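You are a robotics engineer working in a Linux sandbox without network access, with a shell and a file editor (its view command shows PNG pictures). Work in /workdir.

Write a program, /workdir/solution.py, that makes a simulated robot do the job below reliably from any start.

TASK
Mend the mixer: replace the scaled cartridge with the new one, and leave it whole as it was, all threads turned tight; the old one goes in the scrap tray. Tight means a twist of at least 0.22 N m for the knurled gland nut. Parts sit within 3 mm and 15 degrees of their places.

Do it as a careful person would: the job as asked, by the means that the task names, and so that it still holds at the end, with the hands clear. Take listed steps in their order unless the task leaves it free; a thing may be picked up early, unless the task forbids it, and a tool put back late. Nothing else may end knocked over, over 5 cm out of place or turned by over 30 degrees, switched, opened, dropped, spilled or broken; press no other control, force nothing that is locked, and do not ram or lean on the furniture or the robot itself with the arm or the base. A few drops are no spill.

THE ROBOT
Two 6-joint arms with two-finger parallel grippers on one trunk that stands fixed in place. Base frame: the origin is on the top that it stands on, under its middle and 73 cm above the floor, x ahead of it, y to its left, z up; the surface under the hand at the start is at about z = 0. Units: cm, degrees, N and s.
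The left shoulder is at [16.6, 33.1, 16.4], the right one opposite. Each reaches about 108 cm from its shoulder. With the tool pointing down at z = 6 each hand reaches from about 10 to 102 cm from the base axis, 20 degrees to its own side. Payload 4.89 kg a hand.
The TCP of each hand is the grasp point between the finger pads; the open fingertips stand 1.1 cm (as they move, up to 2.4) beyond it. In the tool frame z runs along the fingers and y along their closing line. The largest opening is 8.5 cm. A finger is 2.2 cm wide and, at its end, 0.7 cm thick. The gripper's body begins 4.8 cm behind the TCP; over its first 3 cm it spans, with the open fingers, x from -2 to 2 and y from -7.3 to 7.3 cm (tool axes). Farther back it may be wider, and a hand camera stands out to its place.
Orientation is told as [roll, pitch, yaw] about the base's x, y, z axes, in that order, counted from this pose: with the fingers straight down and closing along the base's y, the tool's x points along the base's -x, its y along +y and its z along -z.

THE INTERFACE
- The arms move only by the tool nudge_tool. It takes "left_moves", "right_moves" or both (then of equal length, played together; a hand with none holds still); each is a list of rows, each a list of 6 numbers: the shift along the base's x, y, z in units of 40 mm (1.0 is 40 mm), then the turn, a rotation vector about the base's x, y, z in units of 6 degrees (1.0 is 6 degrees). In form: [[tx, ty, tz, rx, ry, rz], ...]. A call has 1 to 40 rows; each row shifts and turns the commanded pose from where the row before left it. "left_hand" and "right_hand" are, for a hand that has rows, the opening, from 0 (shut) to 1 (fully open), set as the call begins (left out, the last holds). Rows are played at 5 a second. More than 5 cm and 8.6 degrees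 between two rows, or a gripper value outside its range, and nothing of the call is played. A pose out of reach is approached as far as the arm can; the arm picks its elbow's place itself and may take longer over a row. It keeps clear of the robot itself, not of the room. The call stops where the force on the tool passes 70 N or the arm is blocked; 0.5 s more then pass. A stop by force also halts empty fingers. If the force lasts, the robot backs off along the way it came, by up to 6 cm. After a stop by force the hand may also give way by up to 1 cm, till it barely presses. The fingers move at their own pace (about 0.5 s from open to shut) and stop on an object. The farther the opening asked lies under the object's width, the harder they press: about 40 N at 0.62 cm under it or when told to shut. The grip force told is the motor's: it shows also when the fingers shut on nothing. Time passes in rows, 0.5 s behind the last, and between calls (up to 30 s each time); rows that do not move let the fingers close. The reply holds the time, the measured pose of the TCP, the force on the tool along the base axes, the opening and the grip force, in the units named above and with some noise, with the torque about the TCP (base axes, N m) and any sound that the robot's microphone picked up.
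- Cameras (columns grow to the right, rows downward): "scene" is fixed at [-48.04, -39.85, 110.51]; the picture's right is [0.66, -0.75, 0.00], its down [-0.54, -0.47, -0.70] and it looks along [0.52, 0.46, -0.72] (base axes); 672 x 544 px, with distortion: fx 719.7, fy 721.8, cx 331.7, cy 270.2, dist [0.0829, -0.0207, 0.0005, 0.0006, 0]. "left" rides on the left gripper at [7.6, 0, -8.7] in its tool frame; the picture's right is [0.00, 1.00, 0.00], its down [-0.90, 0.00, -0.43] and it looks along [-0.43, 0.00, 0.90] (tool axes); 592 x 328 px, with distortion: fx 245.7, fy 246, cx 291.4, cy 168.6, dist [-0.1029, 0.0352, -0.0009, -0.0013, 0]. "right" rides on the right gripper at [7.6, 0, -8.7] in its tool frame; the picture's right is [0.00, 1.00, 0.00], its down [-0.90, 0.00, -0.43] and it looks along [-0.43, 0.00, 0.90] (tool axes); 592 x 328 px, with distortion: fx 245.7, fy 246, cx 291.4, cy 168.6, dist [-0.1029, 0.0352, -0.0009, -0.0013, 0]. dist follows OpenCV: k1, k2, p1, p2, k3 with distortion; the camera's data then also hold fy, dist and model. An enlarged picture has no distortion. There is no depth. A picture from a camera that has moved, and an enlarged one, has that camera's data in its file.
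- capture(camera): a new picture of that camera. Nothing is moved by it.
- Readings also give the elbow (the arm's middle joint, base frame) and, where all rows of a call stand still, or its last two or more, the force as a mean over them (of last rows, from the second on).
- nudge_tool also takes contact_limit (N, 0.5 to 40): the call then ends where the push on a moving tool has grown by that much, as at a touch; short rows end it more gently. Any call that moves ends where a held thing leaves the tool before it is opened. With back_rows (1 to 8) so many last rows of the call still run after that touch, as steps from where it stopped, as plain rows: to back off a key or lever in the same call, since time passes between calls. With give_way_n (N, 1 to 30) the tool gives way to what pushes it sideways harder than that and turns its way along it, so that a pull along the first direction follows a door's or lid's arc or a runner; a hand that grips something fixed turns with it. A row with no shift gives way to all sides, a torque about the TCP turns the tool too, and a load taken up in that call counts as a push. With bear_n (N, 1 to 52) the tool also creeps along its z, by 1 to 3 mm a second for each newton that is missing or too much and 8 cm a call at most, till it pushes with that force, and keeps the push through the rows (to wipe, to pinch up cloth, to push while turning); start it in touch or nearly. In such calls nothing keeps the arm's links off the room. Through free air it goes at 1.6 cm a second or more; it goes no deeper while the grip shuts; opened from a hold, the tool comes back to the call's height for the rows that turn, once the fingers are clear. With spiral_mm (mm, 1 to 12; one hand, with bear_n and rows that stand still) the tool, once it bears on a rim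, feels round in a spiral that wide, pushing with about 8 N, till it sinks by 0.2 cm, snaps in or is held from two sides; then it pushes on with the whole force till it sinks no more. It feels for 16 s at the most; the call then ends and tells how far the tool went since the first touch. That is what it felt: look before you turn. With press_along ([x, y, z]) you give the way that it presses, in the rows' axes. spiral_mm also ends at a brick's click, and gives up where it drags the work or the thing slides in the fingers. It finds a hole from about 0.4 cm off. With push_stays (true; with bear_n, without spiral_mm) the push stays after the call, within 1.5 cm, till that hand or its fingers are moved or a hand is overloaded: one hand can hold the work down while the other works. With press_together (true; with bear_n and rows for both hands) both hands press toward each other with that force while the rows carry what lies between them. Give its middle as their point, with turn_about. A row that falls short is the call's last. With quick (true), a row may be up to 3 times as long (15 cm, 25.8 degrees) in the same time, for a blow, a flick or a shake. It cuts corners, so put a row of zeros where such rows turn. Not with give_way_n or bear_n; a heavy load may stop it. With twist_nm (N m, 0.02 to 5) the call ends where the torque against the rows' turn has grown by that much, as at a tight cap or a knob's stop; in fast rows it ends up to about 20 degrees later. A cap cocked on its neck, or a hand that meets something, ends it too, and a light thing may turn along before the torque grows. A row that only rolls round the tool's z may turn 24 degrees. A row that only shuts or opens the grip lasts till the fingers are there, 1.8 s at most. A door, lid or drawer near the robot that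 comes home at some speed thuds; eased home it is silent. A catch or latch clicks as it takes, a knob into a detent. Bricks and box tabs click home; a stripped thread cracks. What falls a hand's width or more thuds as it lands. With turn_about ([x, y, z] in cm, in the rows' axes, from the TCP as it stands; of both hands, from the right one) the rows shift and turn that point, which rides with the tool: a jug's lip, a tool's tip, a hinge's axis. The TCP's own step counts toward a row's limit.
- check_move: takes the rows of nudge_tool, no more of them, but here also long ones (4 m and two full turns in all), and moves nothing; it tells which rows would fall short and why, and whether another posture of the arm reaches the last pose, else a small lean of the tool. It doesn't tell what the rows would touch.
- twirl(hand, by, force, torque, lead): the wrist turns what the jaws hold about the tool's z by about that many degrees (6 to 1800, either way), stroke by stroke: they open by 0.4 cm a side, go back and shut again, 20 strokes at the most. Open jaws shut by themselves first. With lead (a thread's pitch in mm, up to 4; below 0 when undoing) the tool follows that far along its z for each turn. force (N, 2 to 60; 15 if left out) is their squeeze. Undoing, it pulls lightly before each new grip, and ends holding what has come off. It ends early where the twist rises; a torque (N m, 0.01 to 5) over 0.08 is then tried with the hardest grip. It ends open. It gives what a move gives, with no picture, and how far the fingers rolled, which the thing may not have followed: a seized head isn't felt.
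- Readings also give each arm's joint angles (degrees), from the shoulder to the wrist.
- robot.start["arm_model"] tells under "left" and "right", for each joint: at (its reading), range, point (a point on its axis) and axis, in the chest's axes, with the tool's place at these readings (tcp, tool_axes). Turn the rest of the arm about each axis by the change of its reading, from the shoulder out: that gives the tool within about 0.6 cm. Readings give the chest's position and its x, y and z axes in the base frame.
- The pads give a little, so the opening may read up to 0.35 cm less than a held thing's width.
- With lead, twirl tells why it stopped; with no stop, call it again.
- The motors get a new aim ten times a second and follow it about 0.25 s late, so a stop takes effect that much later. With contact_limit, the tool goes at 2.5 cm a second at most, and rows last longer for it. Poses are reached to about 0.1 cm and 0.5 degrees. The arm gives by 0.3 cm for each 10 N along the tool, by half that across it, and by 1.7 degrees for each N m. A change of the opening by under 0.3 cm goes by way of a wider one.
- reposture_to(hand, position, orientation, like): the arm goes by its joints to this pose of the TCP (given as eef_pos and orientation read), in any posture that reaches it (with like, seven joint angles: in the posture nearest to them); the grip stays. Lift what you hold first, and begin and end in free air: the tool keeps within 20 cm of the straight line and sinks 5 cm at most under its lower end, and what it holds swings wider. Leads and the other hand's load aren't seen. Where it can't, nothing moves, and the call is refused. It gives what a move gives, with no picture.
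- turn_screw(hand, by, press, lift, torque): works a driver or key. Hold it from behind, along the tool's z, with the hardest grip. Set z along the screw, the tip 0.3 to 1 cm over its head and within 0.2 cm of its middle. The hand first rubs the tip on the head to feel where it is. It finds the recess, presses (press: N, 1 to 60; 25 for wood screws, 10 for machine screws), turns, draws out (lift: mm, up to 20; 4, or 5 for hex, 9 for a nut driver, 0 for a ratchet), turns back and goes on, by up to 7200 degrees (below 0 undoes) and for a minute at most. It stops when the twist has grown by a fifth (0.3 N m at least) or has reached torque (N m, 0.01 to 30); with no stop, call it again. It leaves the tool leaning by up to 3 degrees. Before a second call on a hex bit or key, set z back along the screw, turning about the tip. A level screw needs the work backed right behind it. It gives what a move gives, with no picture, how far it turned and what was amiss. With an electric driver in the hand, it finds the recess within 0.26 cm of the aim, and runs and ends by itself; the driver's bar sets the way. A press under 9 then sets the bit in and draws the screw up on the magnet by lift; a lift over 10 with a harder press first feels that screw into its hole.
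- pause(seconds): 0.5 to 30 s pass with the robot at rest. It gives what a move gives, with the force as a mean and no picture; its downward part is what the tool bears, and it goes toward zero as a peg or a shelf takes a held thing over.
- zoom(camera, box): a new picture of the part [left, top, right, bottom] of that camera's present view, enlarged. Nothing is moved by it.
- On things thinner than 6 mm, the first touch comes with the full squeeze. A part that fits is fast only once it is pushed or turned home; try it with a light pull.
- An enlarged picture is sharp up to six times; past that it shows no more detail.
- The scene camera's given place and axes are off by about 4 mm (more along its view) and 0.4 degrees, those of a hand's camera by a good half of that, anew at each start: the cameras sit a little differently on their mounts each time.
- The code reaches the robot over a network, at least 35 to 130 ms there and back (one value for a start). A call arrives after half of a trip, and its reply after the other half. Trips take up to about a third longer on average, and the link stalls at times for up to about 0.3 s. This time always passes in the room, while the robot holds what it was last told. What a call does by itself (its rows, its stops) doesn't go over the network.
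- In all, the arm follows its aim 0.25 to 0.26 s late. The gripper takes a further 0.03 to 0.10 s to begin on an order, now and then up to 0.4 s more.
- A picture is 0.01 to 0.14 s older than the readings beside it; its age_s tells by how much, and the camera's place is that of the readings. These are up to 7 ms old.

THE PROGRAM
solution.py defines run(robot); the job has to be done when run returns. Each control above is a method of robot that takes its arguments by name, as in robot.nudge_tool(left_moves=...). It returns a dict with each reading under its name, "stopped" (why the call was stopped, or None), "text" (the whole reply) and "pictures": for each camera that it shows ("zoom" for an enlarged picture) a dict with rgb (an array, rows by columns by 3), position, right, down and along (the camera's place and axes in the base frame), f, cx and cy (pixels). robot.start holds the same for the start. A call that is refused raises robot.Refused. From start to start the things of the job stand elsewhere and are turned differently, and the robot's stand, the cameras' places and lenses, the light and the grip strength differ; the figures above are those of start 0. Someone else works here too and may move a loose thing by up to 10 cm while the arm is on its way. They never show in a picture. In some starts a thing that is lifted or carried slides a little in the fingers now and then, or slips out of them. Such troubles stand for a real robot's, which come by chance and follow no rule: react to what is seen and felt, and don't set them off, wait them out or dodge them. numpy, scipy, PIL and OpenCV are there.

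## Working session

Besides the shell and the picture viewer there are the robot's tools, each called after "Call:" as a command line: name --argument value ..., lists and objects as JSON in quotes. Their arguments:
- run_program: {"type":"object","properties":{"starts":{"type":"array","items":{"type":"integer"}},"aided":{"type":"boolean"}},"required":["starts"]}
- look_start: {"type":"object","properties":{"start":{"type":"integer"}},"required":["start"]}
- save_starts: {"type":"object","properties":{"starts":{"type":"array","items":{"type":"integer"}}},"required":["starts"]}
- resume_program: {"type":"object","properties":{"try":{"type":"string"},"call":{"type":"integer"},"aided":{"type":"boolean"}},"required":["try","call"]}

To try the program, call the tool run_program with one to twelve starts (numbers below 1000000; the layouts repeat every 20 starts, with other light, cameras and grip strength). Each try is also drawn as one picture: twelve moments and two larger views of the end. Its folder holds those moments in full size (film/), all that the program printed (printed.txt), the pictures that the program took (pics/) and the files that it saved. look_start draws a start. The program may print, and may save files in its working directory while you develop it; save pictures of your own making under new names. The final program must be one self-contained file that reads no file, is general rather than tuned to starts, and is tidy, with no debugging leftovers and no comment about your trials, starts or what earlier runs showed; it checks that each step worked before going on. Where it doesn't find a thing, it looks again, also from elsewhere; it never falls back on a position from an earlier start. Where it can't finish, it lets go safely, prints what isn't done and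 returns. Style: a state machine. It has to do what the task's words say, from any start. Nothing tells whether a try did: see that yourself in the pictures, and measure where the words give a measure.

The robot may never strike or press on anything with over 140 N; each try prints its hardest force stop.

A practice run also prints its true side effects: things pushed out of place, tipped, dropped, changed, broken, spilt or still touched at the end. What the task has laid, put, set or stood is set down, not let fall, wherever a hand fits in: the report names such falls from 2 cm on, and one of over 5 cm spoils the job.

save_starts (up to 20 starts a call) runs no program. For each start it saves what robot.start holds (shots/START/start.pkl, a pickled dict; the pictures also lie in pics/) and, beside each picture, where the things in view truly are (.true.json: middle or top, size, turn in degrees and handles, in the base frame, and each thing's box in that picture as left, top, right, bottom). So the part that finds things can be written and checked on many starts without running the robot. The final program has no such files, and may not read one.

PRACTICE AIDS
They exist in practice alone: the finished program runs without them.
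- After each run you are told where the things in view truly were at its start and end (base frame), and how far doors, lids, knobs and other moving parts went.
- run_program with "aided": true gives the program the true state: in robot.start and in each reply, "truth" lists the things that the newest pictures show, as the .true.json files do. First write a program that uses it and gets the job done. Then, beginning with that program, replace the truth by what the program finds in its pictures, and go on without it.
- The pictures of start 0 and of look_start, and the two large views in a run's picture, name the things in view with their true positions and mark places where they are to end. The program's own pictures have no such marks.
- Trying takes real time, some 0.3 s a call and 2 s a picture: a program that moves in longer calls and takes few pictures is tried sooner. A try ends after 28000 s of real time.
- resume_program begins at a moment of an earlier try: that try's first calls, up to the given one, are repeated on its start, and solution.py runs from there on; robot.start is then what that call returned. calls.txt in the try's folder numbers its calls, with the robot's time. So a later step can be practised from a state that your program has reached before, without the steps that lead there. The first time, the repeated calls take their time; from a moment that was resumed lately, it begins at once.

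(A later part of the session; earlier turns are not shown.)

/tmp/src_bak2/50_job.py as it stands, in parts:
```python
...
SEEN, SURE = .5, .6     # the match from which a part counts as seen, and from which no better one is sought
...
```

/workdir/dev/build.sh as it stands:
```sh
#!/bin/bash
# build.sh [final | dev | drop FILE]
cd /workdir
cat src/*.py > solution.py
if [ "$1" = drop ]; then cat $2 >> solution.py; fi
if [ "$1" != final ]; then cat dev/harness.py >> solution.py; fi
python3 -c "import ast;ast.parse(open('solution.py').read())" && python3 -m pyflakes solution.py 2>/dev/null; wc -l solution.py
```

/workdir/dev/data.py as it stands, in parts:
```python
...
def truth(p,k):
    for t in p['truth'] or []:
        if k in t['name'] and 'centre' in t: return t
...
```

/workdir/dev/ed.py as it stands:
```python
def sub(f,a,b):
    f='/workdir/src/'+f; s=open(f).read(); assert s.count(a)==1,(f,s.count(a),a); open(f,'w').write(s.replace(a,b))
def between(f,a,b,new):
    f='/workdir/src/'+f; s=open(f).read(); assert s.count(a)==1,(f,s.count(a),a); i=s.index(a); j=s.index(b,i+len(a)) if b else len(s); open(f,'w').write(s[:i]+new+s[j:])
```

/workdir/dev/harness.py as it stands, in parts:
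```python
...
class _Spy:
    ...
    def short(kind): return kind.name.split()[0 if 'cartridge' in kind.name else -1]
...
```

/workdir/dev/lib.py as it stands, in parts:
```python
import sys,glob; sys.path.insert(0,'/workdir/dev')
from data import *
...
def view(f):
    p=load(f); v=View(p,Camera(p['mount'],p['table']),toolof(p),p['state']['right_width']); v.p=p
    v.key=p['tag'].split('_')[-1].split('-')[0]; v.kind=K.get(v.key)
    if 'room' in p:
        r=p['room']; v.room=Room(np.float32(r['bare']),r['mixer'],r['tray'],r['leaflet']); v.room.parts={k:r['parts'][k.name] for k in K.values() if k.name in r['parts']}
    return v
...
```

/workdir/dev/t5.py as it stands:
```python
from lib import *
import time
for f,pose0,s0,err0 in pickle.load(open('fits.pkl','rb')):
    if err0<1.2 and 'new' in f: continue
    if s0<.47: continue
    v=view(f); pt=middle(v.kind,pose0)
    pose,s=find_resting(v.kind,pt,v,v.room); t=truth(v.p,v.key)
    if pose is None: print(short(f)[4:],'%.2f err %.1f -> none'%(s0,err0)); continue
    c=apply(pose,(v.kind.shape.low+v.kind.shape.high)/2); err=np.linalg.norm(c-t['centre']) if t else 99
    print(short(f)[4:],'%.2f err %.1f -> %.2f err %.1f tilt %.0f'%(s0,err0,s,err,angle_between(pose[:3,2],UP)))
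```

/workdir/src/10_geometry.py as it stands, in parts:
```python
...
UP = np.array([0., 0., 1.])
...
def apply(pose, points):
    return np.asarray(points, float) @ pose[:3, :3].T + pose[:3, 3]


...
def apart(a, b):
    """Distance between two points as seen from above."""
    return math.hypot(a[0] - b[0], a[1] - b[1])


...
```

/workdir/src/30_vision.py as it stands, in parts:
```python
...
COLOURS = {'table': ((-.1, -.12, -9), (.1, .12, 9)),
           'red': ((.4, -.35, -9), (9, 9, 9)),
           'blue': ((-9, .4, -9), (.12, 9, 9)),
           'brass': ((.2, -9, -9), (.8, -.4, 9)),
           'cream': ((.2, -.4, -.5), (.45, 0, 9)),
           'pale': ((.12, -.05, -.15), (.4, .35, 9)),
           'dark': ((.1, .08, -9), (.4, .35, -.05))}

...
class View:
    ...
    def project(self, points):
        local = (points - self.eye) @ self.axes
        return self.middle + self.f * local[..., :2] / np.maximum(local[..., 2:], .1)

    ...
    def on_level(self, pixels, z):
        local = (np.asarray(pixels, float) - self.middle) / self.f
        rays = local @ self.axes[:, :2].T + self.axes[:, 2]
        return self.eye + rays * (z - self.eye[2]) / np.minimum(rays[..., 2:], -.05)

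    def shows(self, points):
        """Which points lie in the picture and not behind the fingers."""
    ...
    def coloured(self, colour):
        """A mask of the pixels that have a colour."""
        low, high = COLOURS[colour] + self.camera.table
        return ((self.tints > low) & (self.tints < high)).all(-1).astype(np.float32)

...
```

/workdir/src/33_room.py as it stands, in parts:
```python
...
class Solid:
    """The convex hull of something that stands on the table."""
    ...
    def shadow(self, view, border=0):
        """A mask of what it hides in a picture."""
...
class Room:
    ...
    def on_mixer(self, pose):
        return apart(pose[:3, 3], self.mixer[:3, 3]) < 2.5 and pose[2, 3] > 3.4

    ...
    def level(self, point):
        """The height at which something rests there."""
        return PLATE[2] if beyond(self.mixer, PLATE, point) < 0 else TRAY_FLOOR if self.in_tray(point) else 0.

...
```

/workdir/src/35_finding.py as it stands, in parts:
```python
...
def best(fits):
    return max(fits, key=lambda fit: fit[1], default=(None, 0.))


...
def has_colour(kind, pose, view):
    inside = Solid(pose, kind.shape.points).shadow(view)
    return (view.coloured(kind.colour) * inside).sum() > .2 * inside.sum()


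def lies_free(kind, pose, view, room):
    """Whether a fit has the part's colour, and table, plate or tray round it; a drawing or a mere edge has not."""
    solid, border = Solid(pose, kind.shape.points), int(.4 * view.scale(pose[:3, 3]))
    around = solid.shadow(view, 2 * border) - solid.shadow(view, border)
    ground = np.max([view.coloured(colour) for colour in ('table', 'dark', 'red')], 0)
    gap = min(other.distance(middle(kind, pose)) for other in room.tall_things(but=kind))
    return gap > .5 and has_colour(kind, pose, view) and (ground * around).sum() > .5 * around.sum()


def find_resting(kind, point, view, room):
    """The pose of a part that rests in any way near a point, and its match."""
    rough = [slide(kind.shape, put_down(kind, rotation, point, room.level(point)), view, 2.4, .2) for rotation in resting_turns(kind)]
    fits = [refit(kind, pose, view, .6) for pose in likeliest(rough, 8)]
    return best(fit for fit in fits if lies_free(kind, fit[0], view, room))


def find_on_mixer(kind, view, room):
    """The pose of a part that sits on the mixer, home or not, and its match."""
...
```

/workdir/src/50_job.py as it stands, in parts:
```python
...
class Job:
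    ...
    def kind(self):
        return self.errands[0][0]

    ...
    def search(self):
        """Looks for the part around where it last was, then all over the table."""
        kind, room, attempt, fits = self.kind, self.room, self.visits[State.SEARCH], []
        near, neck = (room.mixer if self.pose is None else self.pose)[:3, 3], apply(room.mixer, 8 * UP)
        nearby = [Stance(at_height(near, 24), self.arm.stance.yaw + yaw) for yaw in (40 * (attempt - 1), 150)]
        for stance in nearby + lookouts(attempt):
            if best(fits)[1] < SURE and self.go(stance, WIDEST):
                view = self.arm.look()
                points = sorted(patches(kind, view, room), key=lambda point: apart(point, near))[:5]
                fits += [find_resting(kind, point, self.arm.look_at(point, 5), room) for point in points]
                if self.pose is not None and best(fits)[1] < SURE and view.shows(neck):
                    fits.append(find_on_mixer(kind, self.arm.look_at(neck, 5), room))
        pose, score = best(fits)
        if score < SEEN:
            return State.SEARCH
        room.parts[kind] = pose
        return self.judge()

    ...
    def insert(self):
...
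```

```bash
cd /workdir; cat > /tmp/e.py <<'EOF'
import sys; sys.path.insert(0,'/workdir/dev')
from ed import *
sub('50_job.py','''if self.pose is not None and best(fits)[1] < SURE and view.shows(neck):''','''if self.pose is not None and view.shows(neck):''')
EOF
python3 /tmp/e.py; cd dev; cat > /tmp/t.py <<'EOF'
import sys; sys.path.insert(0,'/workdir/dev')
from lib import *
from multiprocessing import Pool
fs=[f for r in ('02[5-9]','030') for f in glob.glob('/workdir/runs/%s_*/*search_*.pkl'%(r))]
import random; random.seed(1); random.shuffle(fs)
def one(f):
    v=view(f)
    if not hasattr(v,'room') or v.kind not in v.room.parts: return None
    room=v.room
    neck=apply(room.mixer,8*UP)
    if v.f<300 or np.abs(v.project(neck)-v.size/2).max()>40: return None
    t=truth(v.p,v.key)
    pose,s=find_on_mixer(v.kind,v,room)
    return short(f),s,pose[2,3]-v.kind.seat,(np.round(t['centre'],1), round(apart(t['centre'],neck),1)) if t else None
with Pool(2) as p: R=[r for r in p.map(one,fs) if r]
for r in sorted(R): print(r[0],'%.2f %.1f'%r[1:3],r[3])
EOF
time python3 /tmp/t.py
```

```text
025:107/133_search_nut-tab 0.82 0.3 None
030:220/293_search_ring-mix 0.68 0.2 (array([24. , 20. ,  7.6]), 0.0)
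030:220/521_search_dome-mix 0.71 0.1 (array([24. , 20. ,  7.1]), 0.0)
030:222/137_search_nut-tab 0.83 0.3 (array([34. , 20. ,  7.4]), 0.0)
030:222/296_search_nut-mix 0.69 0.7 (array([34. , 20. ,  7.4]), 0.0)
030:222/568_search_dome-mix 0.81 0.1 (array([34. , 20. ,  7.1]), 0.0)
030:223/202_search_scaled-tra 0.15 -0.1 (array([43.9, 18.1,  1.3]), 10.4)
030:223/211_search_scaled-tra 0.14 1.0 (array([43.9, 18.1,  1.3]), 10.4)
030:223/220_search_scaled-tra 0.17 -0.3 (array([43.9, 18.1,  1.3]), 10.4)
030:223/229_search_scaled-tra 0.15 1.3 (array([43.9, 18.1,  1.3]), 10.4)
030:223/234_search_scaled-tra 0.16 1.5 (array([43.9, 18.1,  1.3]), 10.4)
030:224/161_search_ring-tab 0.72 0.2 (array([29. , 10. ,  7.6]), 0.0)
030:226/173_search_dome-tab 0.80 3.2 (array([24.3, 18.4,  9.5]), 1.6)
030:226/472_search_nut-mix 0.72 0.7 (array([24. , 20. ,  7.4]), 0.0)
030:232/678_search_dome-mix 0.67 0.3 (array([34. , 15. ,  7.1]), 0.0)
030:232/731_search_lever-mix 0.31 0.9 (array([12.6, 16.5,  1.1]), 21.4)
030:234/378_search_nut-mix 0.71 0.6 (array([29. , 10. ,  7.4]), 0.0)
030:236/143_search_nut-tab 0.73 2.3 (array([24.2,  5.5,  8.9]), 0.6)
030:239/137_search_nut-tab 0.81 0.3 (array([34. , 20. ,  7.4]), 0.0)
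030:239/469_search_lever-mix 0.28 5.3 (array([22.1, 33.2,  1.1]), 17.8)
030:239/475_search_lever-mix 0.42 1.4 (array([22.1, 33.2,  1.1]), 17.8)
030:239/482_search_lever-mix 0.16 0.9 (array([22.1, 33.2,  1.1]), 17.8)
real	0m30.961s
user	0m37.523s
sys	0m5.301s
```

```bash
cd /workdir/dev; cat > /tmp/t.py <<'EOF'
import sys; sys.path.insert(0,'/workdir/dev')
from lib import *
from multiprocessing import Pool
fs=[f for k in ('dome','lever','ring') for r in ('02[2-9]','030') for f in glob.glob('/workdir/runs/%s_*/*approach_%s-*.pkl'%(r,k))]
print(len(fs))
def one(f):
    v=view(f)
    if not hasattr(v,'room'): return None
    room=v.room
    t=truth(v.p,v.key); pose=room.parts.get(v.kind)
    if t is None or pose is None: return None
    c=apply(pose,(v.kind.shape.low+v.kind.shape.high)/2)
    err=np.linalg.norm(c-t['centre'])
    ins=Solid(pose,v.kind.shape.points).shadow(v)
    if ins.sum()<50: return None
    out=[]
    for hi in (.35,.14,.12,.11):
        COLOURS['pale']=((.12,-.05,-.15),(.4,hi,9))
        out.append((v.coloured('pale')*ins).sum()/ins.sum())
    return short(f),v.key,err,room.on_mixer(pose),room.level(c),out
with Pool(2) as p: R=[r for r in p.map(one,fs) if r]
pickle.dump(R,open('/tmp/R.pkl','wb'))
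for k in ('dome','lever','ring'):
  for m in (False,True):
    a=np.array([r[5] for r in R if r[1]==k and r[2]<.6 and r[3]==m],float)
    print(k,m,len(a)); print(np.percentile(a,[0,1,5,50],axis=0))
for r in R:
    if r[2]>2 and r[0].startswith('030:232'): print(r)
for r in R:
    if r[2]<.6 and r[5][2]<.22 and not r[3]: print(r[0],r[4],np.round(r[5],2))
EOF
time python3 /tmp/t.py
```

```text
1377
dome False 174
[[0.11 0.1  0.1  0.1 ]
 [0.15 0.15 0.13 0.12]
 [0.32 0.27 0.23 0.21]
 [0.53 0.51 0.49 0.48]]
dome True 144
[[0.45 0.45 0.44 0.44]
 [0.46 0.46 0.45 0.45]
 [0.5  0.49 0.47 0.46]
 [0.59 0.57 0.55 0.54]]
lever False 217
[[0.2  0.15 0.13 0.13]
 [0.2  0.18 0.16 0.15]
 [0.24 0.21 0.19 0.17]
 [0.45 0.43 0.4  0.39]]
lever True 136
[[0.37 0.36 0.35 0.35]
 [0.41 0.41 0.4  0.4 ]
 [0.44 0.43 0.42 0.41]
 [0.54 0.52 0.51 0.5 ]]
ring False 168
[[0.23 0.2  0.17 0.16]
 [0.59 0.38 0.24 0.21]
 [0.68 0.66 0.59 0.37]
 [0.74 0.74 0.74 0.74]]
ring True 150
[[0.25 0.18 0.14 0.12]
 [0.53 0.23 0.19 0.18]
 [0.56 0.5  0.45 0.37]
 [0.6  0.59 0.59 0.59]]
('030:232/670_approach_dome-mix', 'dome', np.float64(6.334109425996808), False, 0.8, [np.float64(0.38941934482223256), np.float64(0.17264399937897842), np.float64(0.14326191585157586), np.float64(0.12622263623660923)])
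('030:232/639_approach_dome-mix', 'dome', np.float64(6.806180254808134), False, 0.8, [np.float64(0.2874398679728923), np.float64(0.07135081990238422), np.float64(0.04943993820007725), np.float64(0.029214508936409284)])
('030:232/649_approach_dome-mix', 'dome', np.float64(6.401488981604461), False, 0.8, [np.float64(0.07501939487975175), np.float64(0.05019394879751746), np.float64(0.03281613653995345), np.float64(0.021411947245927074)])
('030:232/644_approach_dome-mix', 'dome', np.float64(7.267913283045444), False, 0.8, [np.float64(0.1795785559343043), np.float64(0.05357142857142857), np.float64(0.029477843198016735), np.float64(0.008792996591261234)])
('030:232/625_approach_dome-mix', 'dome', np.float64(6.981383766581331), False, 0.8, [np.float64(0.2602516461307778), np.float64(0.06382423886824434), np.float64(0.04097398787404655), np.float64(0.019883955929330465)])
('030:232/668_approach_dome-mix', 'dome', np.float64(6.356491112592409), False, 0.8, [np.float64(0.7418278084714549), np.float64(0.1549647022713321), np.float64(0.12404082259054634), np.float64(0.10643032535297729)])
('030:232/663_approach_dome-mix', 'dome', np.float64(6.389588970849073), False, 0.8, [np.float64(0.6545056548704852), np.float64(0.11273257935060196), np.float64(0.07289310470631157), np.float64(0.05173294418095586)])
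('030:232/651_approach_dome-mix', 'dome', np.float64(6.206262351506395), False, 0.8, [np.float64(0.16169038177435657), np.float64(0.05738278516445067), np.float64(0.03988803358992302), np.float64(0.030090972708187544)])
('030:232/630_approach_dome-mix', 'dome', np.float64(7.328904118224663), False, 0.8, [np.float64(0.1759765625), np.float64(0.0505078125), np.float64(0.0295703125), np.float64(0.0082421875)])
022:4/435_approach_dome-mix 0.0 [0.17 0.16 0.16 0.16]
022:10/145_approach_dome-tab 0.0 [0.13 0.13 0.13 0.13]
022:10/147_approach_dome-tab 0.0 [0.11 0.1  0.1  0.1 ]
029:207/427_approach_dome-mix 0.0 [0.37 0.23 0.17 0.14]
029:207/425_approach_dome-mix 0.0 [0.29 0.24 0.16 0.13]
028:64/407_approach_dome-mix 0.0 [0.39 0.19 0.13 0.11]
028:64/409_approach_dome-mix 0.0 [0.36 0.19 0.14 0.12]
030:221/127_approach_dome-tab 0.0 [0.16 0.16 0.16 0.16]
024:42/472_approach_lever-mix 0.0 [0.2  0.18 0.17 0.16]
024:42/494_approach_lever-mix 0.0 [0.67 0.2  0.16 0.15]
024:42/496_approach_lever-mix 0.0 [0.4  0.29 0.2  0.16]
029:206/503_approach_lever-mix 0.0 [0.63 0.27 0.18 0.16]
022:1/072_approach_lever-tab 0.0 [0.23 0.22 0.2  0.2 ]
022:2/497_approach_lever-mix 0.0 [0.6  0.24 0.17 0.15]
022:2/475_approach_lever-mix 0.0 [0.22 0.2  0.19 0.18]
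023:42/103_approach_lever-tab 0.0 [0.2  0.18 0.17 0.16]
023:42/101_approach_lever-tab 0.0 [0.22 0.2  0.18 0.18]
024:43/104_approach_lever-tab 0.0 [0.2  0.19 0.18 0.18]
024:43/106_approach_lever-tab 0.0 [0.2  0.19 0.19 0.18]
028:78/471_approach_lever-mix 0.0 [0.4  0.27 0.22 0.18]
028:78/473_approach_lever-mix 0.0 [0.37 0.26 0.21 0.19]
028:76/506_approach_lever-mix 0.0 [0.22 0.21 0.21 0.2 ]
023:54/504_approach_lever-mix 0.0 [0.24 0.15 0.13 0.13]
023:54/506_approach_lever-mix 0.0 [0.21 0.15 0.13 0.13]
030:229/136_approach_lever-tab 0.0 [0.44 0.24 0.21 0.18]
030:229/112_approach_lever-tab 0.0 [0.42 0.24 0.2  0.19]
030:229/124_approach_lever-tab 0.0 [0.45 0.22 0.19 0.17]
030:229/160_approach_lever-tab 0.0 [0.44 0.24 0.21 0.18]
030:229/148_approach_lever-tab 0.0 [0.43 0.24 0.21 0.18]
030:229/100_approach_lever-tab 0.0 [0.43 0.23 0.2  0.18]
030:232/775_approach_lever-mix 0.0 [0.26 0.22 0.19 0.17]
030:239/521_approach_lever-mix 0.0 [0.2 0.2 0.2 0.2]
030:239/519_approach_lever-mix 0.0 [0.29 0.26 0.21 0.15]
030:226/131_approach_lever-tab 0.0 [0.24 0.22 0.21 0.2 ]
030:220/270_approach_ring-mix 0.0 [0.76 0.2  0.17 0.16]
real	1m40.815s
user	2m3.271s
sys	0m11.893s
```

```bash
cd /workdir/dev; cat > /tmp/t.py <<'EOF'
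import sys; sys.path.insert(0,'/workdir/dev')
from lib import *
from multiprocessing import Pool
fs=[f for k in ('dome','lever','ring') for r in ('02[2-4]','028','029','030') for f in glob.glob('/workdir/runs/%s_*/*approach_%s-*.pkl'%(r,k))]
COLOURS['slate']=((.1,.12,-9),(.25,.25,9))
def one(f):
    v=view(f)
    if not hasattr(v,'room'): return None
    room=v.room
    t=truth(v.p,v.key); pose=room.parts.get(v.kind)
    if t is None or pose is None or room.on_mixer(pose): return None
    c=apply(pose,(v.kind.shape.low+v.kind.shape.high)/2)
    err=np.linalg.norm(c-t['centre'])
    ins=Solid(pose,v.kind.shape.points).shadow(v)
    if ins.sum()<50: return None
    return short(f),v.key,err,room.level(c),(v.coloured('slate')*ins).sum()/ins.sum()
with Pool(2) as p: R=[r for r in p.map(one,fs) if r]
for k in ('dome','lever','ring'):
    a=np.array([r[4] for r in R if r[1]==k and r[2]<.6],float)
    print(k,len(a),np.percentile(a,[50,95,99,100],axis=0))
for r in R:
    if r[2]>2 and r[0].startswith('030:232') or r[2]<.6 and r[4]>.45: print(r)
for n in (621,635,659):
    v=view('/workdir/runs/030_start232/%d_search_dome-mix.pkl'%n)
    pose,s=find_resting(v.kind,v.on_level(v.size/2,1.5),v,v.room)
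    ins=Solid(pose,v.kind.shape.points).shadow(v); print(n,s,(v.coloured('slate')*ins).sum()/ins.sum())
EOF
time python3 /tmp/t.py
```

```text
dome 174 [0.05 0.15 0.25 0.27]
lever 217 [0.02 0.26 0.43 0.5 ]
ring 168 [0.   0.08 0.39 0.59]
('030:232/670_approach_dome-mix', 'dome', np.float64(6.334109425996808), 0.8, np.float64(0.6450085390467318))
('030:232/639_approach_dome-mix', 'dome', np.float64(6.806180254808134), 0.8, np.float64(0.9193791916851013))
('030:232/649_approach_dome-mix', 'dome', np.float64(6.401488981604461), 0.8, np.float64(0.8974398758727696))
('030:232/644_approach_dome-mix', 'dome', np.float64(7.267913283045444), 0.8, np.float64(0.9571583514099783))
('030:232/625_approach_dome-mix', 'dome', np.float64(6.981383766581331), 0.8, np.float64(0.8647890996805528))
('030:232/668_approach_dome-mix', 'dome', np.float64(6.356491112592409), 0.8, np.float64(0.7284376918354819))
('030:232/663_approach_dome-mix', 'dome', np.float64(6.389588970849073), 0.8, np.float64(0.6205034658883619))
('030:232/651_approach_dome-mix', 'dome', np.float64(6.206262351506395), 0.8, np.float64(0.8925822253324003))
('030:232/630_approach_dome-mix', 'dome', np.float64(7.328904118224663), 0.8, np.float64(0.9562890625))
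('024:42/494_approach_lever-mix', 'lever', np.float64(0.037273073939044485), 0.0, np.float64(0.4968006825210622))
('022:2/497_approach_lever-mix', 'lever', np.float64(0.11116062659756232), 0.0, np.float64(0.4602611730271305))
('028:65/261_approach_ring-mix', 'ring', np.float64(0.024601305750317437), 0.0, np.float64(0.501621972318339))
('030:220/270_approach_ring-mix', 'ring', np.float64(0.08653061534972949), 0.0, np.float64(0.5902094912355708))
621 0.6790969812638623 0.9760858955588092
635 0.676117516956579 0.9892901512230647
659 0.5313058445129982 0.9909075672504819
real	0m38.251s
user	0m59.854s
sys	0m6.262s
```

```bash
cd /workdir; cat > /tmp/e.py <<'EOF'
import sys; sys.path.insert(0,'/workdir/dev')
from ed import *
sub('30_vision.py',"""           'dark': ((.1, .08, -9), (.4, .35, -.05))}""","""           'dark': ((.1, .08, -9), (.4, .35, -.05)),
           'slate': ((.1, .12, -9), (.25, .25, 9))}""")
sub('35_finding.py','''    inside = Solid(pose, kind.shape.points).shadow(view)
    return (view.coloured(kind.colour) * inside).sum() > .2 * inside.sum()
''','''    """Whether a fit has the part's colour; the plate looks as pale where it shines, but keeps its slate hue."""
    inside = Solid(pose, kind.shape.points).shadow(view)
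    own, slate = ((view.coloured(colour) * inside).sum() for colour in (kind.colour, 'slate'))
    return own > .2 * inside.sum() and slate < .75 * inside.sum()
''')
sub('35_finding.py','''"""Whether a fit has the part's colour, and table, plate or tray round it; a drawing or a mere edge has not."""''','''"""Whether a fit has the part's colour, and table, plate or tray round it; a drawing on the leaflet has not."""''')
EOF
python3 /tmp/e.py; cd dev; time python3 t5.py > /tmp/t5_after.txt; diff /tmp/t5_before.txt /tmp/t5_after.txt; cat drop.py
```

```text
def _DROP(spy, job, short):
    import random
    arm = job.arm; nudge = arm._nudge; done = set(); rnd = random.SystemRandom(); left = [None]
    def dropping(rows, opening=None, **k):
        key = (job.kind.name, job.goal) if job.errands else None
        if job.held is None: left[0] = None
        elif spy.tag.startswith('lift') and key not in done:
            done.add(key); left[0] = rnd.randrange(5, 36) if rnd.random() < _P else None
        if left[0] is not None and opening is None and 'bear_n' not in k and 'twist_nm' not in k:
            if left[0] < len(rows):
                i, left[0] = left[0], None
                if i and (stop := nudge(rows[:i], **k)): return stop
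                nudge(rows[i:i + 2], arm.opening + 1); arm._aim_here()
                spy.say('FORCED DROP', short(job.kind), arm.position, spy.tag); raise Slipped
            left[0] -= len(rows)
        return nudge(rows, opening, **k)
    arm._nudge = dropping
_P = .4
real	3m23.017s
user	3m45.840s
sys	0m0.809s
```

```bash
cd /workdir; dev/build.sh drop dev/drop.py; cat dev/harness.py
```

```text
1534 solution.py


# ---- development harness (not part of the final program) ----
import pickle as _pk, time as _tm, builtins as _bi, traceback as _tb
_DROP = globals().get('_DROP'); _RESUME = globals().get('_RESUME')
class _Spy:
    def __init__(s, robot):
        s._r = robot; s.start = robot.start; s.Refused = robot.Refused; s.n = 0; s.cost = {}; s.tag = ''; s.log = open('log.txt', 'w'); s.last = robot.start; s.truth = {}; s.hook = None
    def say(s, *a, loud=False):
        s.log.write('## ' + ' '.join(map(str, a)) + '\n'); s.log.flush()
        if loud: _bi.print('[%d]' % s.n, *a)
    def __getattr__(s, name):
        f = getattr(s._r, name)
        def g(**k):
            if s.hook: k = s.hook(name, k) or k
            t0 = _tm.time(); r = f(**k); s.n += 1; dt = _tm.time() - t0
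            key = name + ('' if name != 'check_move' or 'every row' in r['text'] else '_no'); s.cost[key] = s.cost.get(key, 0) + 1
            if 'right_eef_pos' in r: s.last = r
            kk = {a.replace('right_', ''): (len(b) if 'moves' in a else (round(float(b), 2) if isinstance(b, float) else b)) for a, b in k.items()}
            h = 'left' if 'left_moves' in k and 'right_moves' not in k else 'right'
            if r.get('pictures'):
                s.truth = {t['name']: t for t in r.get('truth') or [] if 'centre' in t}
                for key, p in r['pictures'].items():
                    q = dict(p); q['rgb'] = cv2.imencode('.png', p['rgb'])[1]
                    q['state'] = {a: b for a, b in s.last.items() if a not in ('pictures', 'text', 'arm_model', 'truth')}
                    q['truth'] = r.get('truth'); q['camera'] = k.get('camera'); q['tag'] = s.tag
                    j = s.job; q['mount'] = j.arm.camera.mount; q['table'] = j.arm.camera.table; q['held'] = j.held
                    if j.room: q['room'] = dict(mixer=j.room.mixer, tray=j.room.tray, leaflet=j.room.leaflet, bare=np.uint8(j.room.bare), parts={a.name: b for a, b in j.room.parts.items()})
                    _pk.dump(q, open('%03d_%s.pkl' % (s.n, s.tag), 'wb'))
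                s.log.write('%d %s %s\n' % (s.n, name, s.tag))
            elif name == 'check_move':
                if 'every row' not in r['text']: s.log.write('   check %s\n' % r['text'][:160].replace('\n', ' '))
            else:
                extra = [l for l in r['text'].split('\n') if not l.startswith(('t:', 'left_', 'right_', 'chest', 'right joints', 'left joints'))]
                s.log.write('%d %s %s t=%s p=%s o=%s F=%s T=%s w=%s gf=%s %s\n' % (s.n, name[:5], str(kk).replace("'", ''), r['t'], r[h+'_eef_pos'], r[h+'_orientation'], r[h+'_contact_force'], r[h+'_ft_torque'][2], r[h+'_width'], r[h+'_gripper_force'],
                    ' | '.join(extra).replace("the force on the tool changed by as much as was asked; the commanded pose now lies on the row's line, as far along as the tool got", 'CONTACT')))
            s.log.flush()
            return r
        return g
def run(robot):
    spy = _Spy(robot); G = globals(); np.set_printoptions(precision=2, suppress=True, linewidth=200)
    G['print'] = lambda *a: spy.say(*a, loud=True)
    if _RESUME:
        import base64, zlib
        R = _pk.loads(zlib.decompress(base64.b64decode(_RESUME))); R['lens']['rgb'] = np.zeros((328, 592, 3), np.uint8)
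        spy.start = {**R['start'], **robot.start, 'pictures': {'right': R['lens']}}; spy.last = spy.start
    job = spy.job = Job(spy); trail = []
    if _RESUME:
        r = R['room']; job.room = Room(np.float32(r['bare']), r['mixer'], r['tray'], r['leaflet'])
        job.room.parts = {k: r['parts'][k.name] for k in (OLD, NEW, RING, NUT, DOME, LEVER) if k.name in r['parts']}
        job.arm.camera.mount, job.arm.camera.table = R['mount'], R['table']
        job.errands = job.errands[R['first']:R['last']]; job.stow = lambda: State[R['state']]
    def short(kind): return kind.name.split()[0 if 'cartridge' in kind.name else -1]
    def state_hook(name):
        f = getattr(job, name)
        def g():
            k = short(job.kind) + '-' + job.goal.name[:3].lower() if job.errands else ''
            spy.tag = name + '_' + k; n = job.visits[State[name.upper()]]
            spy.say(name.upper(), k, n, 't', spy.last['t'])
            if n > 1 or name in ('recover',) or (name == 'search' and k != 'new-tab'): trail.append('%s:%s#%d' % (name[:4], k, spy.n) if name in ('recover', 'search') or n > 3 else name[:2])
            return f()
        setattr(job, name, g)
    for st in State:
        if st.name != 'DONE': state_hook(st.name.lower())
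    def describe(kind, pose):
        if pose is None: return 'None'
        text = 'foot %s tilt %.0f yaw %.0f' % (pose[:3, 3], angle_between(pose[:3, 2], UP), bearing(pose[:3, 0]))
        for name, t in spy.truth.items():
            if short(kind) in name:
                c = apply(pose, (kind.shape.low + kind.shape.high) / 2)
                text += ' | err %s tilt %s dyaw %.0f' % (c - t['centre'], t['tilt'], wrap(bearing(pose[:3, 0]) - t['yaw'] - 90, kind.period or 1))
        return text
    def fit_hook(name):
        f = G[name]
        def g(kind, *a, **k):
            G['_depth'] += 1; t0 = _tm.process_time()
            try: r = f(kind, *a, **k)
            finally: G['_depth'] -= 1
            if not G['_depth']: spy.say('  ', name, short(kind), '%.2f' % r[1], describe(kind, r[0]), '(%.1fs)' % (_tm.process_time() - t0))
            return r
        G[name] = g
    G['_depth'] = 0
    for name in ('refit', 'find_resting', 'find_on_mixer', 'find_in_hand'): fit_hook(name)
    cal = G['calibrate']
    def _cal(s, m):
        r = cal(s, m); spy.say('   calibrate', len(s), r[2], r[1][:3, 3], '%.1f' % bearing(r[1][:3, 0])); return r
    G['calibrate'] = _cal
    mt = job.arm.mean_twist
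    def _mt():
        r = mt(); spy.say('   twist %.2f' % r); return r
    job.arm.mean_twist = _mt
    if _DROP: _DROP(spy, job, short)
    t0 = _tm.time()
    try: job.run()
    except Exception: spy.say(_tb.format_exc()[-900:], loud=True)
    finally: spy.say('t', spy.last['t'], 'real', round(_tm.time() - t0), 'extra:', ' '.join(trail), loud=True); spy.say(spy.cost)
```

Call:
run_program --starts '[240,241,242,243,244,245,246,247,248,249,250,251]' --aided true

```text
start 240: the program ran to its end; ended at 606 s after 427 calls; force stops 0; side effects: none; picture: runs/036_start240/film.png
truly, at the start (base frame, cm): new cartridge middle [9.2, 16.3, 3.2], turned 48.0 degrees; mixer lever middle [22.0, 20.0, 10.0], turned -90.0 degrees; chrome dome middle [24.0, 20.0, 6.9], turned -90.0 degrees; scrap tray top [25.0, -1.6, 0.4], turned 17.0 degrees; mixer leaflet middle [51.1, 28.3, 13.3], turned -95.0 degrees; scrap tray middle [25.0, -1.6, 1.3], turned 17.0 degrees
truly, at the end (base frame, cm): mixer lever middle [22.1, 20.0, 10.0], turned -90.0 degrees; chrome dome middle [24.0, 20.0, 6.9], turned -90.0 degrees; scaled cartridge middle [25.1, -1.5, 3.6], turned -89.0 degrees; scrap tray top [25.0, -1.6, 0.4], turned 17.0 degrees; mixer leaflet middle [51.1, 28.3, 13.3], turned -95.0 degrees; scrap tray middle [25.0, -1.6, 1.3], turned 17.0 degrees
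[427] Done: the mixer is whole with its new cartridge, and the scaled one is in the tray.
[427] t 605.8 real 875 extra: reco:lever-tab#66 sear:lever-tab#69 reco:nut-tab#137 sear:nut-tab#140

start 241: the program ran to its end; ended at 614 s after 478 calls; force stops 0; side effects: none; picture: runs/036_start241/film.png
truly, at the start (base frame, cm): new cartridge middle [30.3, 0.4, 3.2], turned -23.0 degrees; mixer lever middle [22.0, 10.0, 10.0], turned -90.0 degrees; chrome dome middle [24.0, 10.0, 6.9], turned -90.0 degrees; scrap tray top [20.3, -5.6, 0.4], turned -105.0 degrees; mixer leaflet middle [49.1, 6.5, 13.3], turned -100.0 degrees; scrap tray middle [20.3, -5.6, 1.3], turned -105.0 degrees
truly, at the end (base frame, cm): new cartridge middle [24.0, 10.0, 7.2], turned -91.0 degrees; mixer lever middle [22.1, 10.0, 10.0], turned -90.0 degrees; chrome dome middle [24.0, 10.0, 6.9], turned -89.0 degrees; scaled cartridge middle [20.5, -5.1, 3.6], turned -88.0 degrees; scrap tray top [20.3, -5.6, 0.4], turned -105.0 degrees; mixer leaflet middle [49.1, 6.5, 13.3], turned -100.0 degrees; scrap tray middle [20.3, -5.6, 1.3], turned -105.0 degrees
[478] Done: the mixer is whole with its new cartridge, and the scaled one is in the tray.
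[478] t 613.8 real 939 extra: reco:nut-tab#131 sear:nut-tab#134 ap gr li se reco:nut-mix#279 sear:nut-mix#282 ap gr li in

start 242: the program ran to its end; ended at 854 s after 698 calls; force stops 0; side effects: none; picture: runs/036_start242/film.png
truly, at the start (base frame, cm): new cartridge middle [30.2, 32.4, 3.2], turned 69.0 degrees; mixer lever middle [32.0, 20.0, 10.0], turned -90.0 degrees; chrome dome middle [34.0, 20.0, 6.9], turned -90.0 degrees; mixer leaflet middle [54.5, 21.1, 13.3], turned -76.0 degrees
truly, at the end (base frame, cm): new cartridge middle [34.0, 20.0, 7.2], turned -92.0 degrees; mixer lever middle [32.0, 20.0, 10.0], turned -90.0 degrees; chrome dome middle [34.0, 20.0, 6.9], turned -89.0 degrees; scaled cartridge middle [18.9, 4.5, 3.6], turned -89.0 degrees; mixer leaflet middle [54.5, 21.1, 13.3], turned -76.0 degrees; scrap tray middle [18.8, 4.2, 1.3], turned 100.0 degrees
[698] Done: the mixer is whole with its new cartridge, and the scaled one is in the tray.
[698] t 854.0 real 1259 extra: reco:lever-tab#62 sear:lever-tab#65 ap gr li se reco:dome-tab#115 sear:dome-tab#118 reco:nut-tab#163 sear:nut-tab#166 reco:ring-mix#258 sear:ring-mix#261 ap ap appr:ring-mix#271 gr li appr:ring-mix#293 gr li in re ch reco:nut-mix#339 sear:nut-mix#342 ap gr li in reco:dome-mix#510 sear:dome-mix#513 ap gr li in reco:lever-mix#558 sear:lever-mix#561 ap gr sear:lever-mix#576 ap gr li se appr:lever-mix#672 grip:lever-mix#679 li re ch

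start 243: the program ran to its end; ended at 564 s after 418 calls; force stops 0; side effects: mixer worn was dropped, not set down; picture: runs/036_start243/film.png
truly, at the start (base frame, cm): new cartridge middle [32.2, -2.4, 3.2], turned 123.0 degrees; mixer lever middle [32.0, 15.0, 10.0], turned -90.0 degrees; chrome dome middle [34.0, 15.0, 6.9], turned -90.0 degrees; scrap tray top [24.5, -13.9, 0.4], turned -55.0 degrees; mixer leaflet middle [55.2, 19.3, 13.3], turned -74.0 degrees
truly, at the end (base frame, cm): mixer lever middle [32.1, 15.0, 10.0], turned -90.0 degrees; chrome dome middle [34.0, 15.0, 6.9], turned -90.0 degrees; scaled cartridge middle [25.8, -17.5, 1.7], turned 151.0 degrees; scrap tray top [24.4, -13.9, 0.4], turned -55.0 degrees; mixer leaflet middle [55.2, 19.3, 13.3], turned -74.0 degrees; scrap tray middle [24.4, -13.9, 1.3], turned -55.0 degrees
[418] Done: the mixer is whole with its new cartridge, and the scaled one is in the tray.
[418] t 564.0 real 823 extra: reco:nut-tab#127 sear:nut-tab#130 ap gr un li reco:ring-tab#188 sear:ring-tab#191 reco:scaled-tra#213 sear:scaled-tra#216

start 244: the program ran to its end; ended at 323 s after 229 calls; force stops 1, the hardest at 70 N; side effects: none; picture: runs/036_start244/film.png
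truly, at the start (base frame, cm): mixer lever middle [27.0, 10.0, 10.0], turned -90.0 degrees; chrome dome middle [29.0, 10.0, 6.9], turned -90.0 degrees; scrap tray top [28.6, -5.0, 0.4], turned 8.0 degrees; mixer leaflet middle [56.4, 0.1, 13.3], turned -88.0 degrees; scrap tray middle [28.6, -5.0, 1.3], turned 8.0 degrees
truly, at the end (base frame, cm): new cartridge middle [29.0, 10.0, 7.2], turned 93.0 degrees; pressure ring middle [39.0, -15.0, 0.4], turned -90.0 degrees; mixer lever middle [15.1, 18.9, 1.1], turned -90.0 degrees; knurled gland nut middle [37.1, 23.0, 1.5], turned -105.0 degrees; chrome dome middle [23.0, 25.0, 1.9], turned -90.0 degrees; scaled cartridge middle [28.5, -5.0, 3.6], turned -89.0 degrees; scrap tray top [28.6, -5.0, 0.4], turned 8.0 degrees; mixer leaflet middle [56.4, 0.1, 13.3], turned -88.0 degrees; scrap tray middle [28.6, -5.0, 1.3], turned 8.0 degrees
[228] Gave up: the arm was stopped: stopped in row 1 (right hand): the force on the tool passed its limit at 70 N (the readings are from after the stop); the commanded pose is now the measured one.
[229] Not done: pressure ring fitted to the mixer; gland nut fitted to the mixer; dome fitted to the mixer; lever fitted to the mixer.
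[229] t 323.0 real 480 extra: reco:lever-tab#67 sear:lever-tab#70

start 245: the program ran to its end; ended at 601 s after 453 calls; force stops 0; side effects: none; picture: runs/036_start245/film.png
truly, at the start (base frame, cm): new cartridge middle [22.0, -6.4, 3.2], turned -164.0 degrees; mixer lever middle [32.0, 5.0, 10.0], turned -90.0 degrees; chrome dome middle [34.0, 5.0, 6.9], turned -90.0 degrees; scrap tray top [35.9, -16.3, 0.4], turned 29.0 degrees; mixer leaflet middle [60.2, 4.6, 13.3], turned -86.0 degrees; scrap tray middle [35.9, -16.3, 1.3], turned 29.0 degrees
truly, at the end (base frame, cm): mixer lever middle [32.0, 5.0, 10.0], turned -90.0 degrees; chrome dome middle [34.0, 5.0, 6.9], turned -90.0 degrees; scaled cartridge middle [36.0, -16.5, 3.6], turned -81.0 degrees; scrap tray top [35.9, -16.3, 0.4], turned 29.0 degrees; mixer leaflet middle [60.2, 4.6, 13.3], turned -86.0 degrees; scrap tray middle [35.9, -16.3, 1.3], turned 29.0 degrees
[453] Done: the mixer is whole with its new cartridge, and the scaled one is in the tray.
[453] t 601.0 real 897 extra: reco:ring-mix#224 sear:ring-mix#227 ap gr li in

start 246: the program ran to its end; ended at 705 s after 506 calls; force stops 0; side effects: none; picture: runs/036_start246/film.png
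truly, at the start (base frame, cm): new cartridge middle [14.9, 3.9, 3.2], turned -138.0 degrees; mixer lever middle [22.0, 20.0, 10.0], turned -90.0 degrees; chrome dome middle [24.0, 20.0, 6.9], turned -90.0 degrees; scrap tray top [27.2, -2.4, 0.4], turned 5.0 degrees; mixer leaflet middle [45.9, 20.9, 13.3], turned -88.0 degrees; scrap tray middle [27.2, -2.4, 1.3], turned 5.0 degrees
truly, at the end (base frame, cm): mixer lever middle [22.0, 20.0, 10.0], turned -90.0 degrees; chrome dome middle [24.0, 20.0, 6.9], turned -89.0 degrees; scaled cartridge middle [27.5, -2.5, 3.6], turned -90.0 degrees; scrap tray top [27.2, -2.4, 0.4], turned 5.0 degrees; mixer leaflet middle [45.9, 20.9, 13.3], turned -88.0 degrees; scrap tray middle [27.2, -2.4, 1.3], turned 5.0 degrees
[506] Done: the mixer is whole with its new cartridge, and the scaled one is in the tray.
[506] t 704.6 real 1011 extra: reco:lever-tab#63 sear:lever-tab#66 reco:new-mix#206 sear:new-mix#209 ap gr li in reco:nut-mix#276 sear:nut-mix#279 ap gr li reco:lever-mix#421 sear:lever-mix#424 ap gr li sear:lever-mix#450 ap gr li se re ch appr:lever-mix#480 grip:lever-mix#487 lift:lever-mix#490 re ch

start 247: the program ran to its end; ended at 574 s after 457 calls; force stops 0; side effects: none; picture: runs/036_start247/film.png
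truly, at the start (base frame, cm): new cartridge middle [28.5, 32.4, 3.2], turned -173.0 degrees; mixer lever middle [32.0, 20.0, 10.0], turned -90.0 degrees; chrome dome middle [34.0, 20.0, 6.9], turned -90.0 degrees; scrap tray top [31.5, -2.2, 0.4], turned -70.0 degrees; mixer leaflet middle [57.2, 14.3, 13.3], turned -85.0 degrees; scrap tray middle [31.5, -2.2, 1.3], turned -70.0 degrees
truly, at the end (base frame, cm): new cartridge middle [34.0, 20.0, 7.2], turned 90.0 degrees; mixer lever middle [32.0, 19.9, 10.0], turned -90.0 degrees; chrome dome middle [34.0, 20.0, 6.9], turned -89.0 degrees; scaled cartridge middle [31.6, -2.0, 3.6], turned -89.0 degrees; scrap tray top [31.5, -2.2, 0.4], turned -70.0 degrees; mixer leaflet middle [57.2, 14.3, 13.3], turned -85.0 degrees; scrap tray middle [31.5, -2.2, 1.3], turned -70.0 degrees
[457] Done: the mixer is whole with its new cartridge, and the scaled one is in the tray.
[457] t 574.3 real 889 extra: reco:ring-mix#222 sear:ring-mix#225 ap gr li reco:dome-mix#375 sear:dome-mix#378 ap gr li reco:lever-mix#426 sear:lever-mix#429 ap gr li in

start 248: the program ran to its end; ended at 648 s after 2393 calls; force stops 0; side effects: none; picture: runs/036_start248/film.png
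truly, at the start (base frame, cm): new cartridge middle [29.1, 8.8, 3.2], turned 67.0 degrees; mixer lever middle [27.0, 20.0, 10.0], turned -90.0 degrees; chrome dome middle [29.0, 20.0, 6.9], turned -90.0 degrees; scrap tray top [29.1, -13.8, 0.4], turned -68.0 degrees; mixer leaflet middle [49.6, 15.9, 13.3], turned -90.0 degrees; scrap tray middle [29.1, -13.8, 1.3], turned -68.0 degrees
truly, at the end (base frame, cm): new cartridge middle [29.1, 8.8, 3.2], turned 67.0 degrees; pressure ring middle [29.0, 20.0, 7.6], turned -90.0 degrees; mixer lever middle [14.5, 36.5, 1.1], turned 109.0 degrees; knurled gland nut middle [29.0, 20.0, 6.9], turned -90.0 degrees; chrome dome middle [29.0, 20.0, 6.9], turned -90.0 degrees; scaled cartridge middle [29.0, 20.0, 7.2], turned -90.0 degrees; mixer leaflet middle [49.6, 15.9, 13.3], turned -90.0 degrees
[2392] Gave up: step APPROACH failed 14 times.
[2393] Not done: lever standing on the table; dome standing on the table; gland nut standing on the table; pressure ring standing on the table; scaled cartridge in the scrap tray; new cartridge fitted to the mixer; pressure ring fitted to the mixer; gland nut fitted to the mixer; dome fitted to the mixer; lever fitted to the mixer.
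[2393] t 648.1 real 2067 extra: reco:lever-tab#55 sear:lever-tab#58 ap sear:lever-tab#224 ap sear:lever-tab#397 appr:lever-tab#414 sear:lever-tab#569 appr:lever-tab#596 sear:lever-tab#751 appr:lever-tab#767 sear:lever-tab#922 appr:lever-tab#938 sear:lever-tab#1093 appr:lever-tab#1137 sear:lever-tab#1292 appr:lever-tab#1308 sear:lever-tab#1463 appr:lever-tab#1498 sear:lever-tab#1653 appr:lever-tab#1669 sear:lever-tab#1824 appr:lever-tab#1846 sear:lever-tab#2001 appr:lever-tab#2021 sear:lever-tab#2176 appr:lever-tab#2204 sear:lever-tab#2359

start 249: the program ran to its end; ended at 835 s after 609 calls; force stops 0; side effects: mixer worn was dropped, not set down; picture: runs/036_start249/film.png
truly, at the start (base frame, cm): new cartridge middle [24.0, -29.6, 3.2], turned -174.0 degrees; mixer lever middle [27.0, 5.0, 10.0], turned -90.0 degrees; chrome dome middle [29.0, 5.0, 6.9], turned -90.0 degrees; scrap tray top [34.5, -26.9, 0.4], turned -87.0 degrees; mixer leaflet middle [53.3, 9.3, 13.3], turned -100.0 degrees; scrap tray middle [34.5, -26.9, 1.3], turned -87.0 degrees
truly, at the end (base frame, cm): mixer lever middle [27.0, 5.0, 10.0], turned -91.0 degrees; chrome dome middle [29.0, 5.0, 6.9], turned -89.0 degrees; scaled cartridge middle [34.5, -26.9, 3.6], turned -90.0 degrees; scrap tray top [34.5, -26.9, 0.4], turned -87.0 degrees; mixer leaflet middle [53.3, 9.3, 13.3], turned -100.0 degrees; scrap tray middle [34.5, -26.9, 1.3], turned -87.0 degrees
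[609] Done: the mixer is whole with its new cartridge, and the scaled one is in the tray.
[609] t 834.9 real 1204 extra: reco:lever-tab#63 sear:lever-tab#66 reco:scaled-tra#184 sear:scaled-tra#187 sear:new-mix#216 ap gr reco:new-mix#246 sear:new-mix#249 ap gr li sear:new-mix#290 appr:new-mix#296 grip:new-mix#302 li se re ch appr:new-mix#321 grip:new-mix#328 lift:new-mix#331 in re ch reco:dome-mix#463 sear:dome-mix#466 ap gr li reco:lever-mix#515 sear:lever-mix#518 ap gr li sear:lever-mix#552 ap gr li se re ch appr:lever-mix#582 grip:lever-mix#589 lift:lever-mix#592 in re ch

start 250: the program ran to its end; ended at 531 s after 378 calls; force stops 0; side effects: none; picture: runs/036_start250/film.png
truly, at the start (base frame, cm): new cartridge middle [9.9, 2.1, 3.2], turned 169.0 degrees; mixer lever middle [22.0, 15.0, 10.0], turned -90.0 degrees; chrome dome middle [24.0, 15.0, 6.9], turned -90.0 degrees; mixer leaflet middle [40.5, 18.8, 13.3], turned -86.0 degrees
truly, at the end (base frame, cm): mixer lever middle [22.0, 15.0, 10.0], turned -90.0 degrees; chrome dome middle [24.0, 15.0, 6.9], turned -61.0 degrees; scaled cartridge middle [19.5, -10.4, 3.6], turned -87.0 degrees; scrap tray top [18.9, -10.8, 0.4], turned -122.0 degrees; mixer leaflet middle [40.5, 18.8, 13.3], turned -86.0 degrees; scrap tray middle [18.9, -10.8, 1.3], turned -122.0 degrees
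[378] Done: the mixer is whole with its new cartridge, and the scaled one is in the tray.
[378] t 530.9 real 771 extra: reco:dome-tab#91 sear:dome-tab#94

start 251: the program ran to its end; ended at 705 s after 514 calls; force stops 0; side effects: none; picture: runs/036_start251/film.png
truly, at the start (base frame, cm): mixer lever middle [32.0, 5.0, 10.0], turned -90.0 degrees; chrome dome middle [34.0, 5.0, 6.9], turned -90.0 degrees; scrap tray top [33.5, -22.1, 0.4], turned -170.0 degrees; mixer leaflet middle [54.7, 9.6, 13.3], turned -94.0 degrees; scrap tray middle [33.5, -22.1, 1.3], turned -170.0 degrees
truly, at the end (base frame, cm): mixer lever middle [32.0, 5.0, 10.0], turned -90.0 degrees; chrome dome middle [34.0, 5.0, 6.9], turned -90.0 degrees; scaled cartridge middle [33.5, -22.0, 3.6], turned -89.0 degrees; scrap tray top [33.5, -22.1, 0.4], turned -170.0 degrees; mixer leaflet middle [54.7, 9.6, 13.3], turned -94.0 degrees; scrap tray middle [33.5, -22.1, 1.3], turned -170.0 degrees
[514] Done: the mixer is whole with its new cartridge, and the scaled one is in the tray.
[514] t 705.1 real 1012 extra: reco:dome-tab#89 sear:dome-tab#92 reco:ring-tab#159 sear:ring-tab#162 ap gr li se reco:new-mix#227 sear:new-mix#230 ap gr li ap gr li in re ch reco:lever-mix#481 sear:lever-mix#484 ap gr li
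```

```bash
cd /workdir; tail -42 runs/036_start244/log.txt | cut -c1-260
```

```text
204 nudge {moves: 6} t=280.4 p=[12.29, -7.89, 16.0] o=[0.0, 0.0, 0.0] F=[0.2, 0.5, -1.4] T=-0.01 w=1.58 gf=29.7 
205 zoom lift_new-mix
##    find_in_hand new 0.59 foot [12.27 -7.88 10.12] tilt 0 yaw 164 | err [-0.03  0.02  0.02] tilt 0 dyaw 2 (0.2s)
## INSERT new-mix 1 t 280.4
207 nudge {moves: 29} t=287.3 p=[29.04, 10.14, 16.02] o=[0.1, 0.0, -163.9] F=[0.7, -0.4, -0.4] T=0.03 w=1.58 gf=29.4 
208 zoom insert_new-mix
##    find_in_hand new 0.60 foot [29.06 10.12 10.18] tilt 0 yaw -1 | err [-0.04  0.02 -0.02] tilt 0 dyaw 0 (0.2s)
209 nudge {moves: 8} t=289.9 p=[28.94, 10.15, 13.83] o=[0.1, 0.0, -163.5] F=[-0.2, 0.3, -0.3] T=-0.03 w=1.58 gf=29.8 
210 zoom insert_new-mix
##    find_in_hand new 0.54 foot [28.95 10.12  7.97] tilt 0 yaw -0 | err [-0.05 -0.07 -0.03] tilt 0 dyaw 1 (0.2s)
211 nudge {moves: 4} t=291.7 p=[29.0, 10.1, 12.83] o=[0.1, 0.0, -163.5] F=[0.2, -1.0, -0.1] T=0.03 w=1.58 gf=29.3 
212 nudge {moves: 22, contact_limit: 5} t=295.4 p=[29.01, 10.07, 10.69] o=[0.4, -0.3, -163.5] F=[0.1, -0.1, -0.8] T=0.02 w=1.58 gf=30.0 stopped in row 16 (right hand): CONTACT
213 zoom insert_new-mix
##    find_in_hand new 0.51 foot [29.   10.01  4.84] tilt 0 yaw 0 | err [ 0.01 -0.07  0.04] tilt 1 dyaw 1 (0.2s)
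214 nudge {moves: 20, bear_n: 8} t=300.4 p=[29.1, 10.09, 9.83] o=[-0.1, 0.0, -163.8] F=[-0.5, -2.9, 6.9] T=-0.19 w=1.54 gf=29.7 
## PRESS new-mix 1 t 300.4
215 nudge {moves: 8, bear_n: 8} t=302.6 p=[29.1, 10.09, 9.83] o=[0.0, 0.1, -163.6] F=[-0.9, -2.3, 7.0] T=-0.14 w=1.54 gf=29.6 
## RELEASE new-mix 1 t 302.6
216 nudge {moves: 1, hand: 0.42} t=304.0 p=[29.09, 10.08, 9.83] o=[0.0, 0.1, -163.8] F=[0.7, -0.1, 0.5] T=0.03 w=3.65 gf=0.0 
217 nudge {moves: 4} t=305.5 p=[29.14, 9.93, 15.4] o=[-0.1, 0.1, -163.3] F=[-0.4, 0.2, -0.4] T=0.0 w=3.65 gf=0.0 
## CHECK new-mix 1 t 305.5
218 zoom check_new-mix
##    find_on_mixer new 0.62 foot [28.99  9.99  4.02] tilt 0 yaw 5 | err [-0.   -0.    0.02] tilt 0 dyaw 2 (0.2s)
## APPROACH ring-mix 1 t 305.5
220 nudge {moves: 1} t=306.9 p=[29.1, 10.05, 15.81] o=[0.0, 0.1, -163.3] F=[-1.1, -0.2, 0.3] T=0.02 w=3.65 gf=0.2 
221 nudge {moves: 29, hand: 1.0} t=313.4 p=[38.9, -14.92, 15.85] o=[0.1, -0.3, 0.2] F=[0.4, -0.1, -0.3] T=0.0 w=8.54 gf=0.1 
222 nudge {moves: 3} t=314.6 p=[38.85, -14.99, 9.39] o=[0.0, -0.1, 0.3] F=[0.2, 0.0, 1.2] T=-0.04 w=8.54 gf=0.1 
223 zoom approach_ring-mix
##    refit ring 0.91 foot [ 38.95 -14.96   0.  ] tilt 0 yaw -0 | err [ 0.05  0.04 -0.02] tilt 0 dyaw -0 (0.2s)
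224 nudge {moves: 7, hand: 0.58} t=317.0 p=[38.91, -14.93, 4.09] o=[0.0, -0.1, 0.3] F=[-0.2, -0.9, -0.6] T=0.0 w=4.91 gf=0.2 
225 zoom approach_ring-mix
##    refit ring 0.89 foot [ 38.92 -14.97   0.  ] tilt 0 yaw -0 | err [ 0.02  0.03 -0.02] tilt 0 dyaw -0 (0.2s)
## GRIP ring-mix 1 t 317.0
226 nudge {moves: 1, hand: 0.58} t=318.2 p=[38.91, -14.93, 4.1] o=[0.0, -0.2, 0.3] F=[0.2, 0.7, 0.0] T=0.01 w=4.91 gf=0.0 
227 nudge {moves: 6, contact_limit: 6} t=320.0 p=[38.98, -14.94, 2.31] o=[0.0, -0.1, 0.3] F=[-0.2, -0.4, 0.8] T=0.0 w=4.91 gf=0.0 
228 nudge {moves: 1, hand: 0.0} t=321.0 p=[38.98, -14.94, 2.36] o=[0.0, -0.1, 0.3] F=[-0.1, 0.7, -0.6] T=0.0 w=2.89 gf=12.4 stops so far: 1, the hardest at 70 N | stopped in row 1 (right hand): the force on the tool passed its limit at 70 N (the readings are f
## Gave up: the arm was stopped: stopped in row 1 (right hand): the force on the tool passed its limit at 70 N (the readings are from after the stop); the commanded pose is now the measured one.
## RETIRE ring-mix 0 t 321.0
229 nudge {moves: 7, hand: 1.0} t=323.0 p=[39.12, -14.89, 30.05] o=[-0.2, -0.3, 0.4] F=[-0.1, 0.6, -0.1] T=0.0 w=8.53 gf=0.1 stops so far: 1, the hardest at 70 N
## Not done: pressure ring fitted to the mixer; gland nut fitted to the mixer; dome fitted to the mixer; lever fitted to the mixer.
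## t 323.0 real 480 extra: reco:lever-tab#67 sear:lever-tab#70
## {'nudge_tool': 143, 'check_move': 30, 'capture': 14, 'zoom': 41, 'pause': 1}
```

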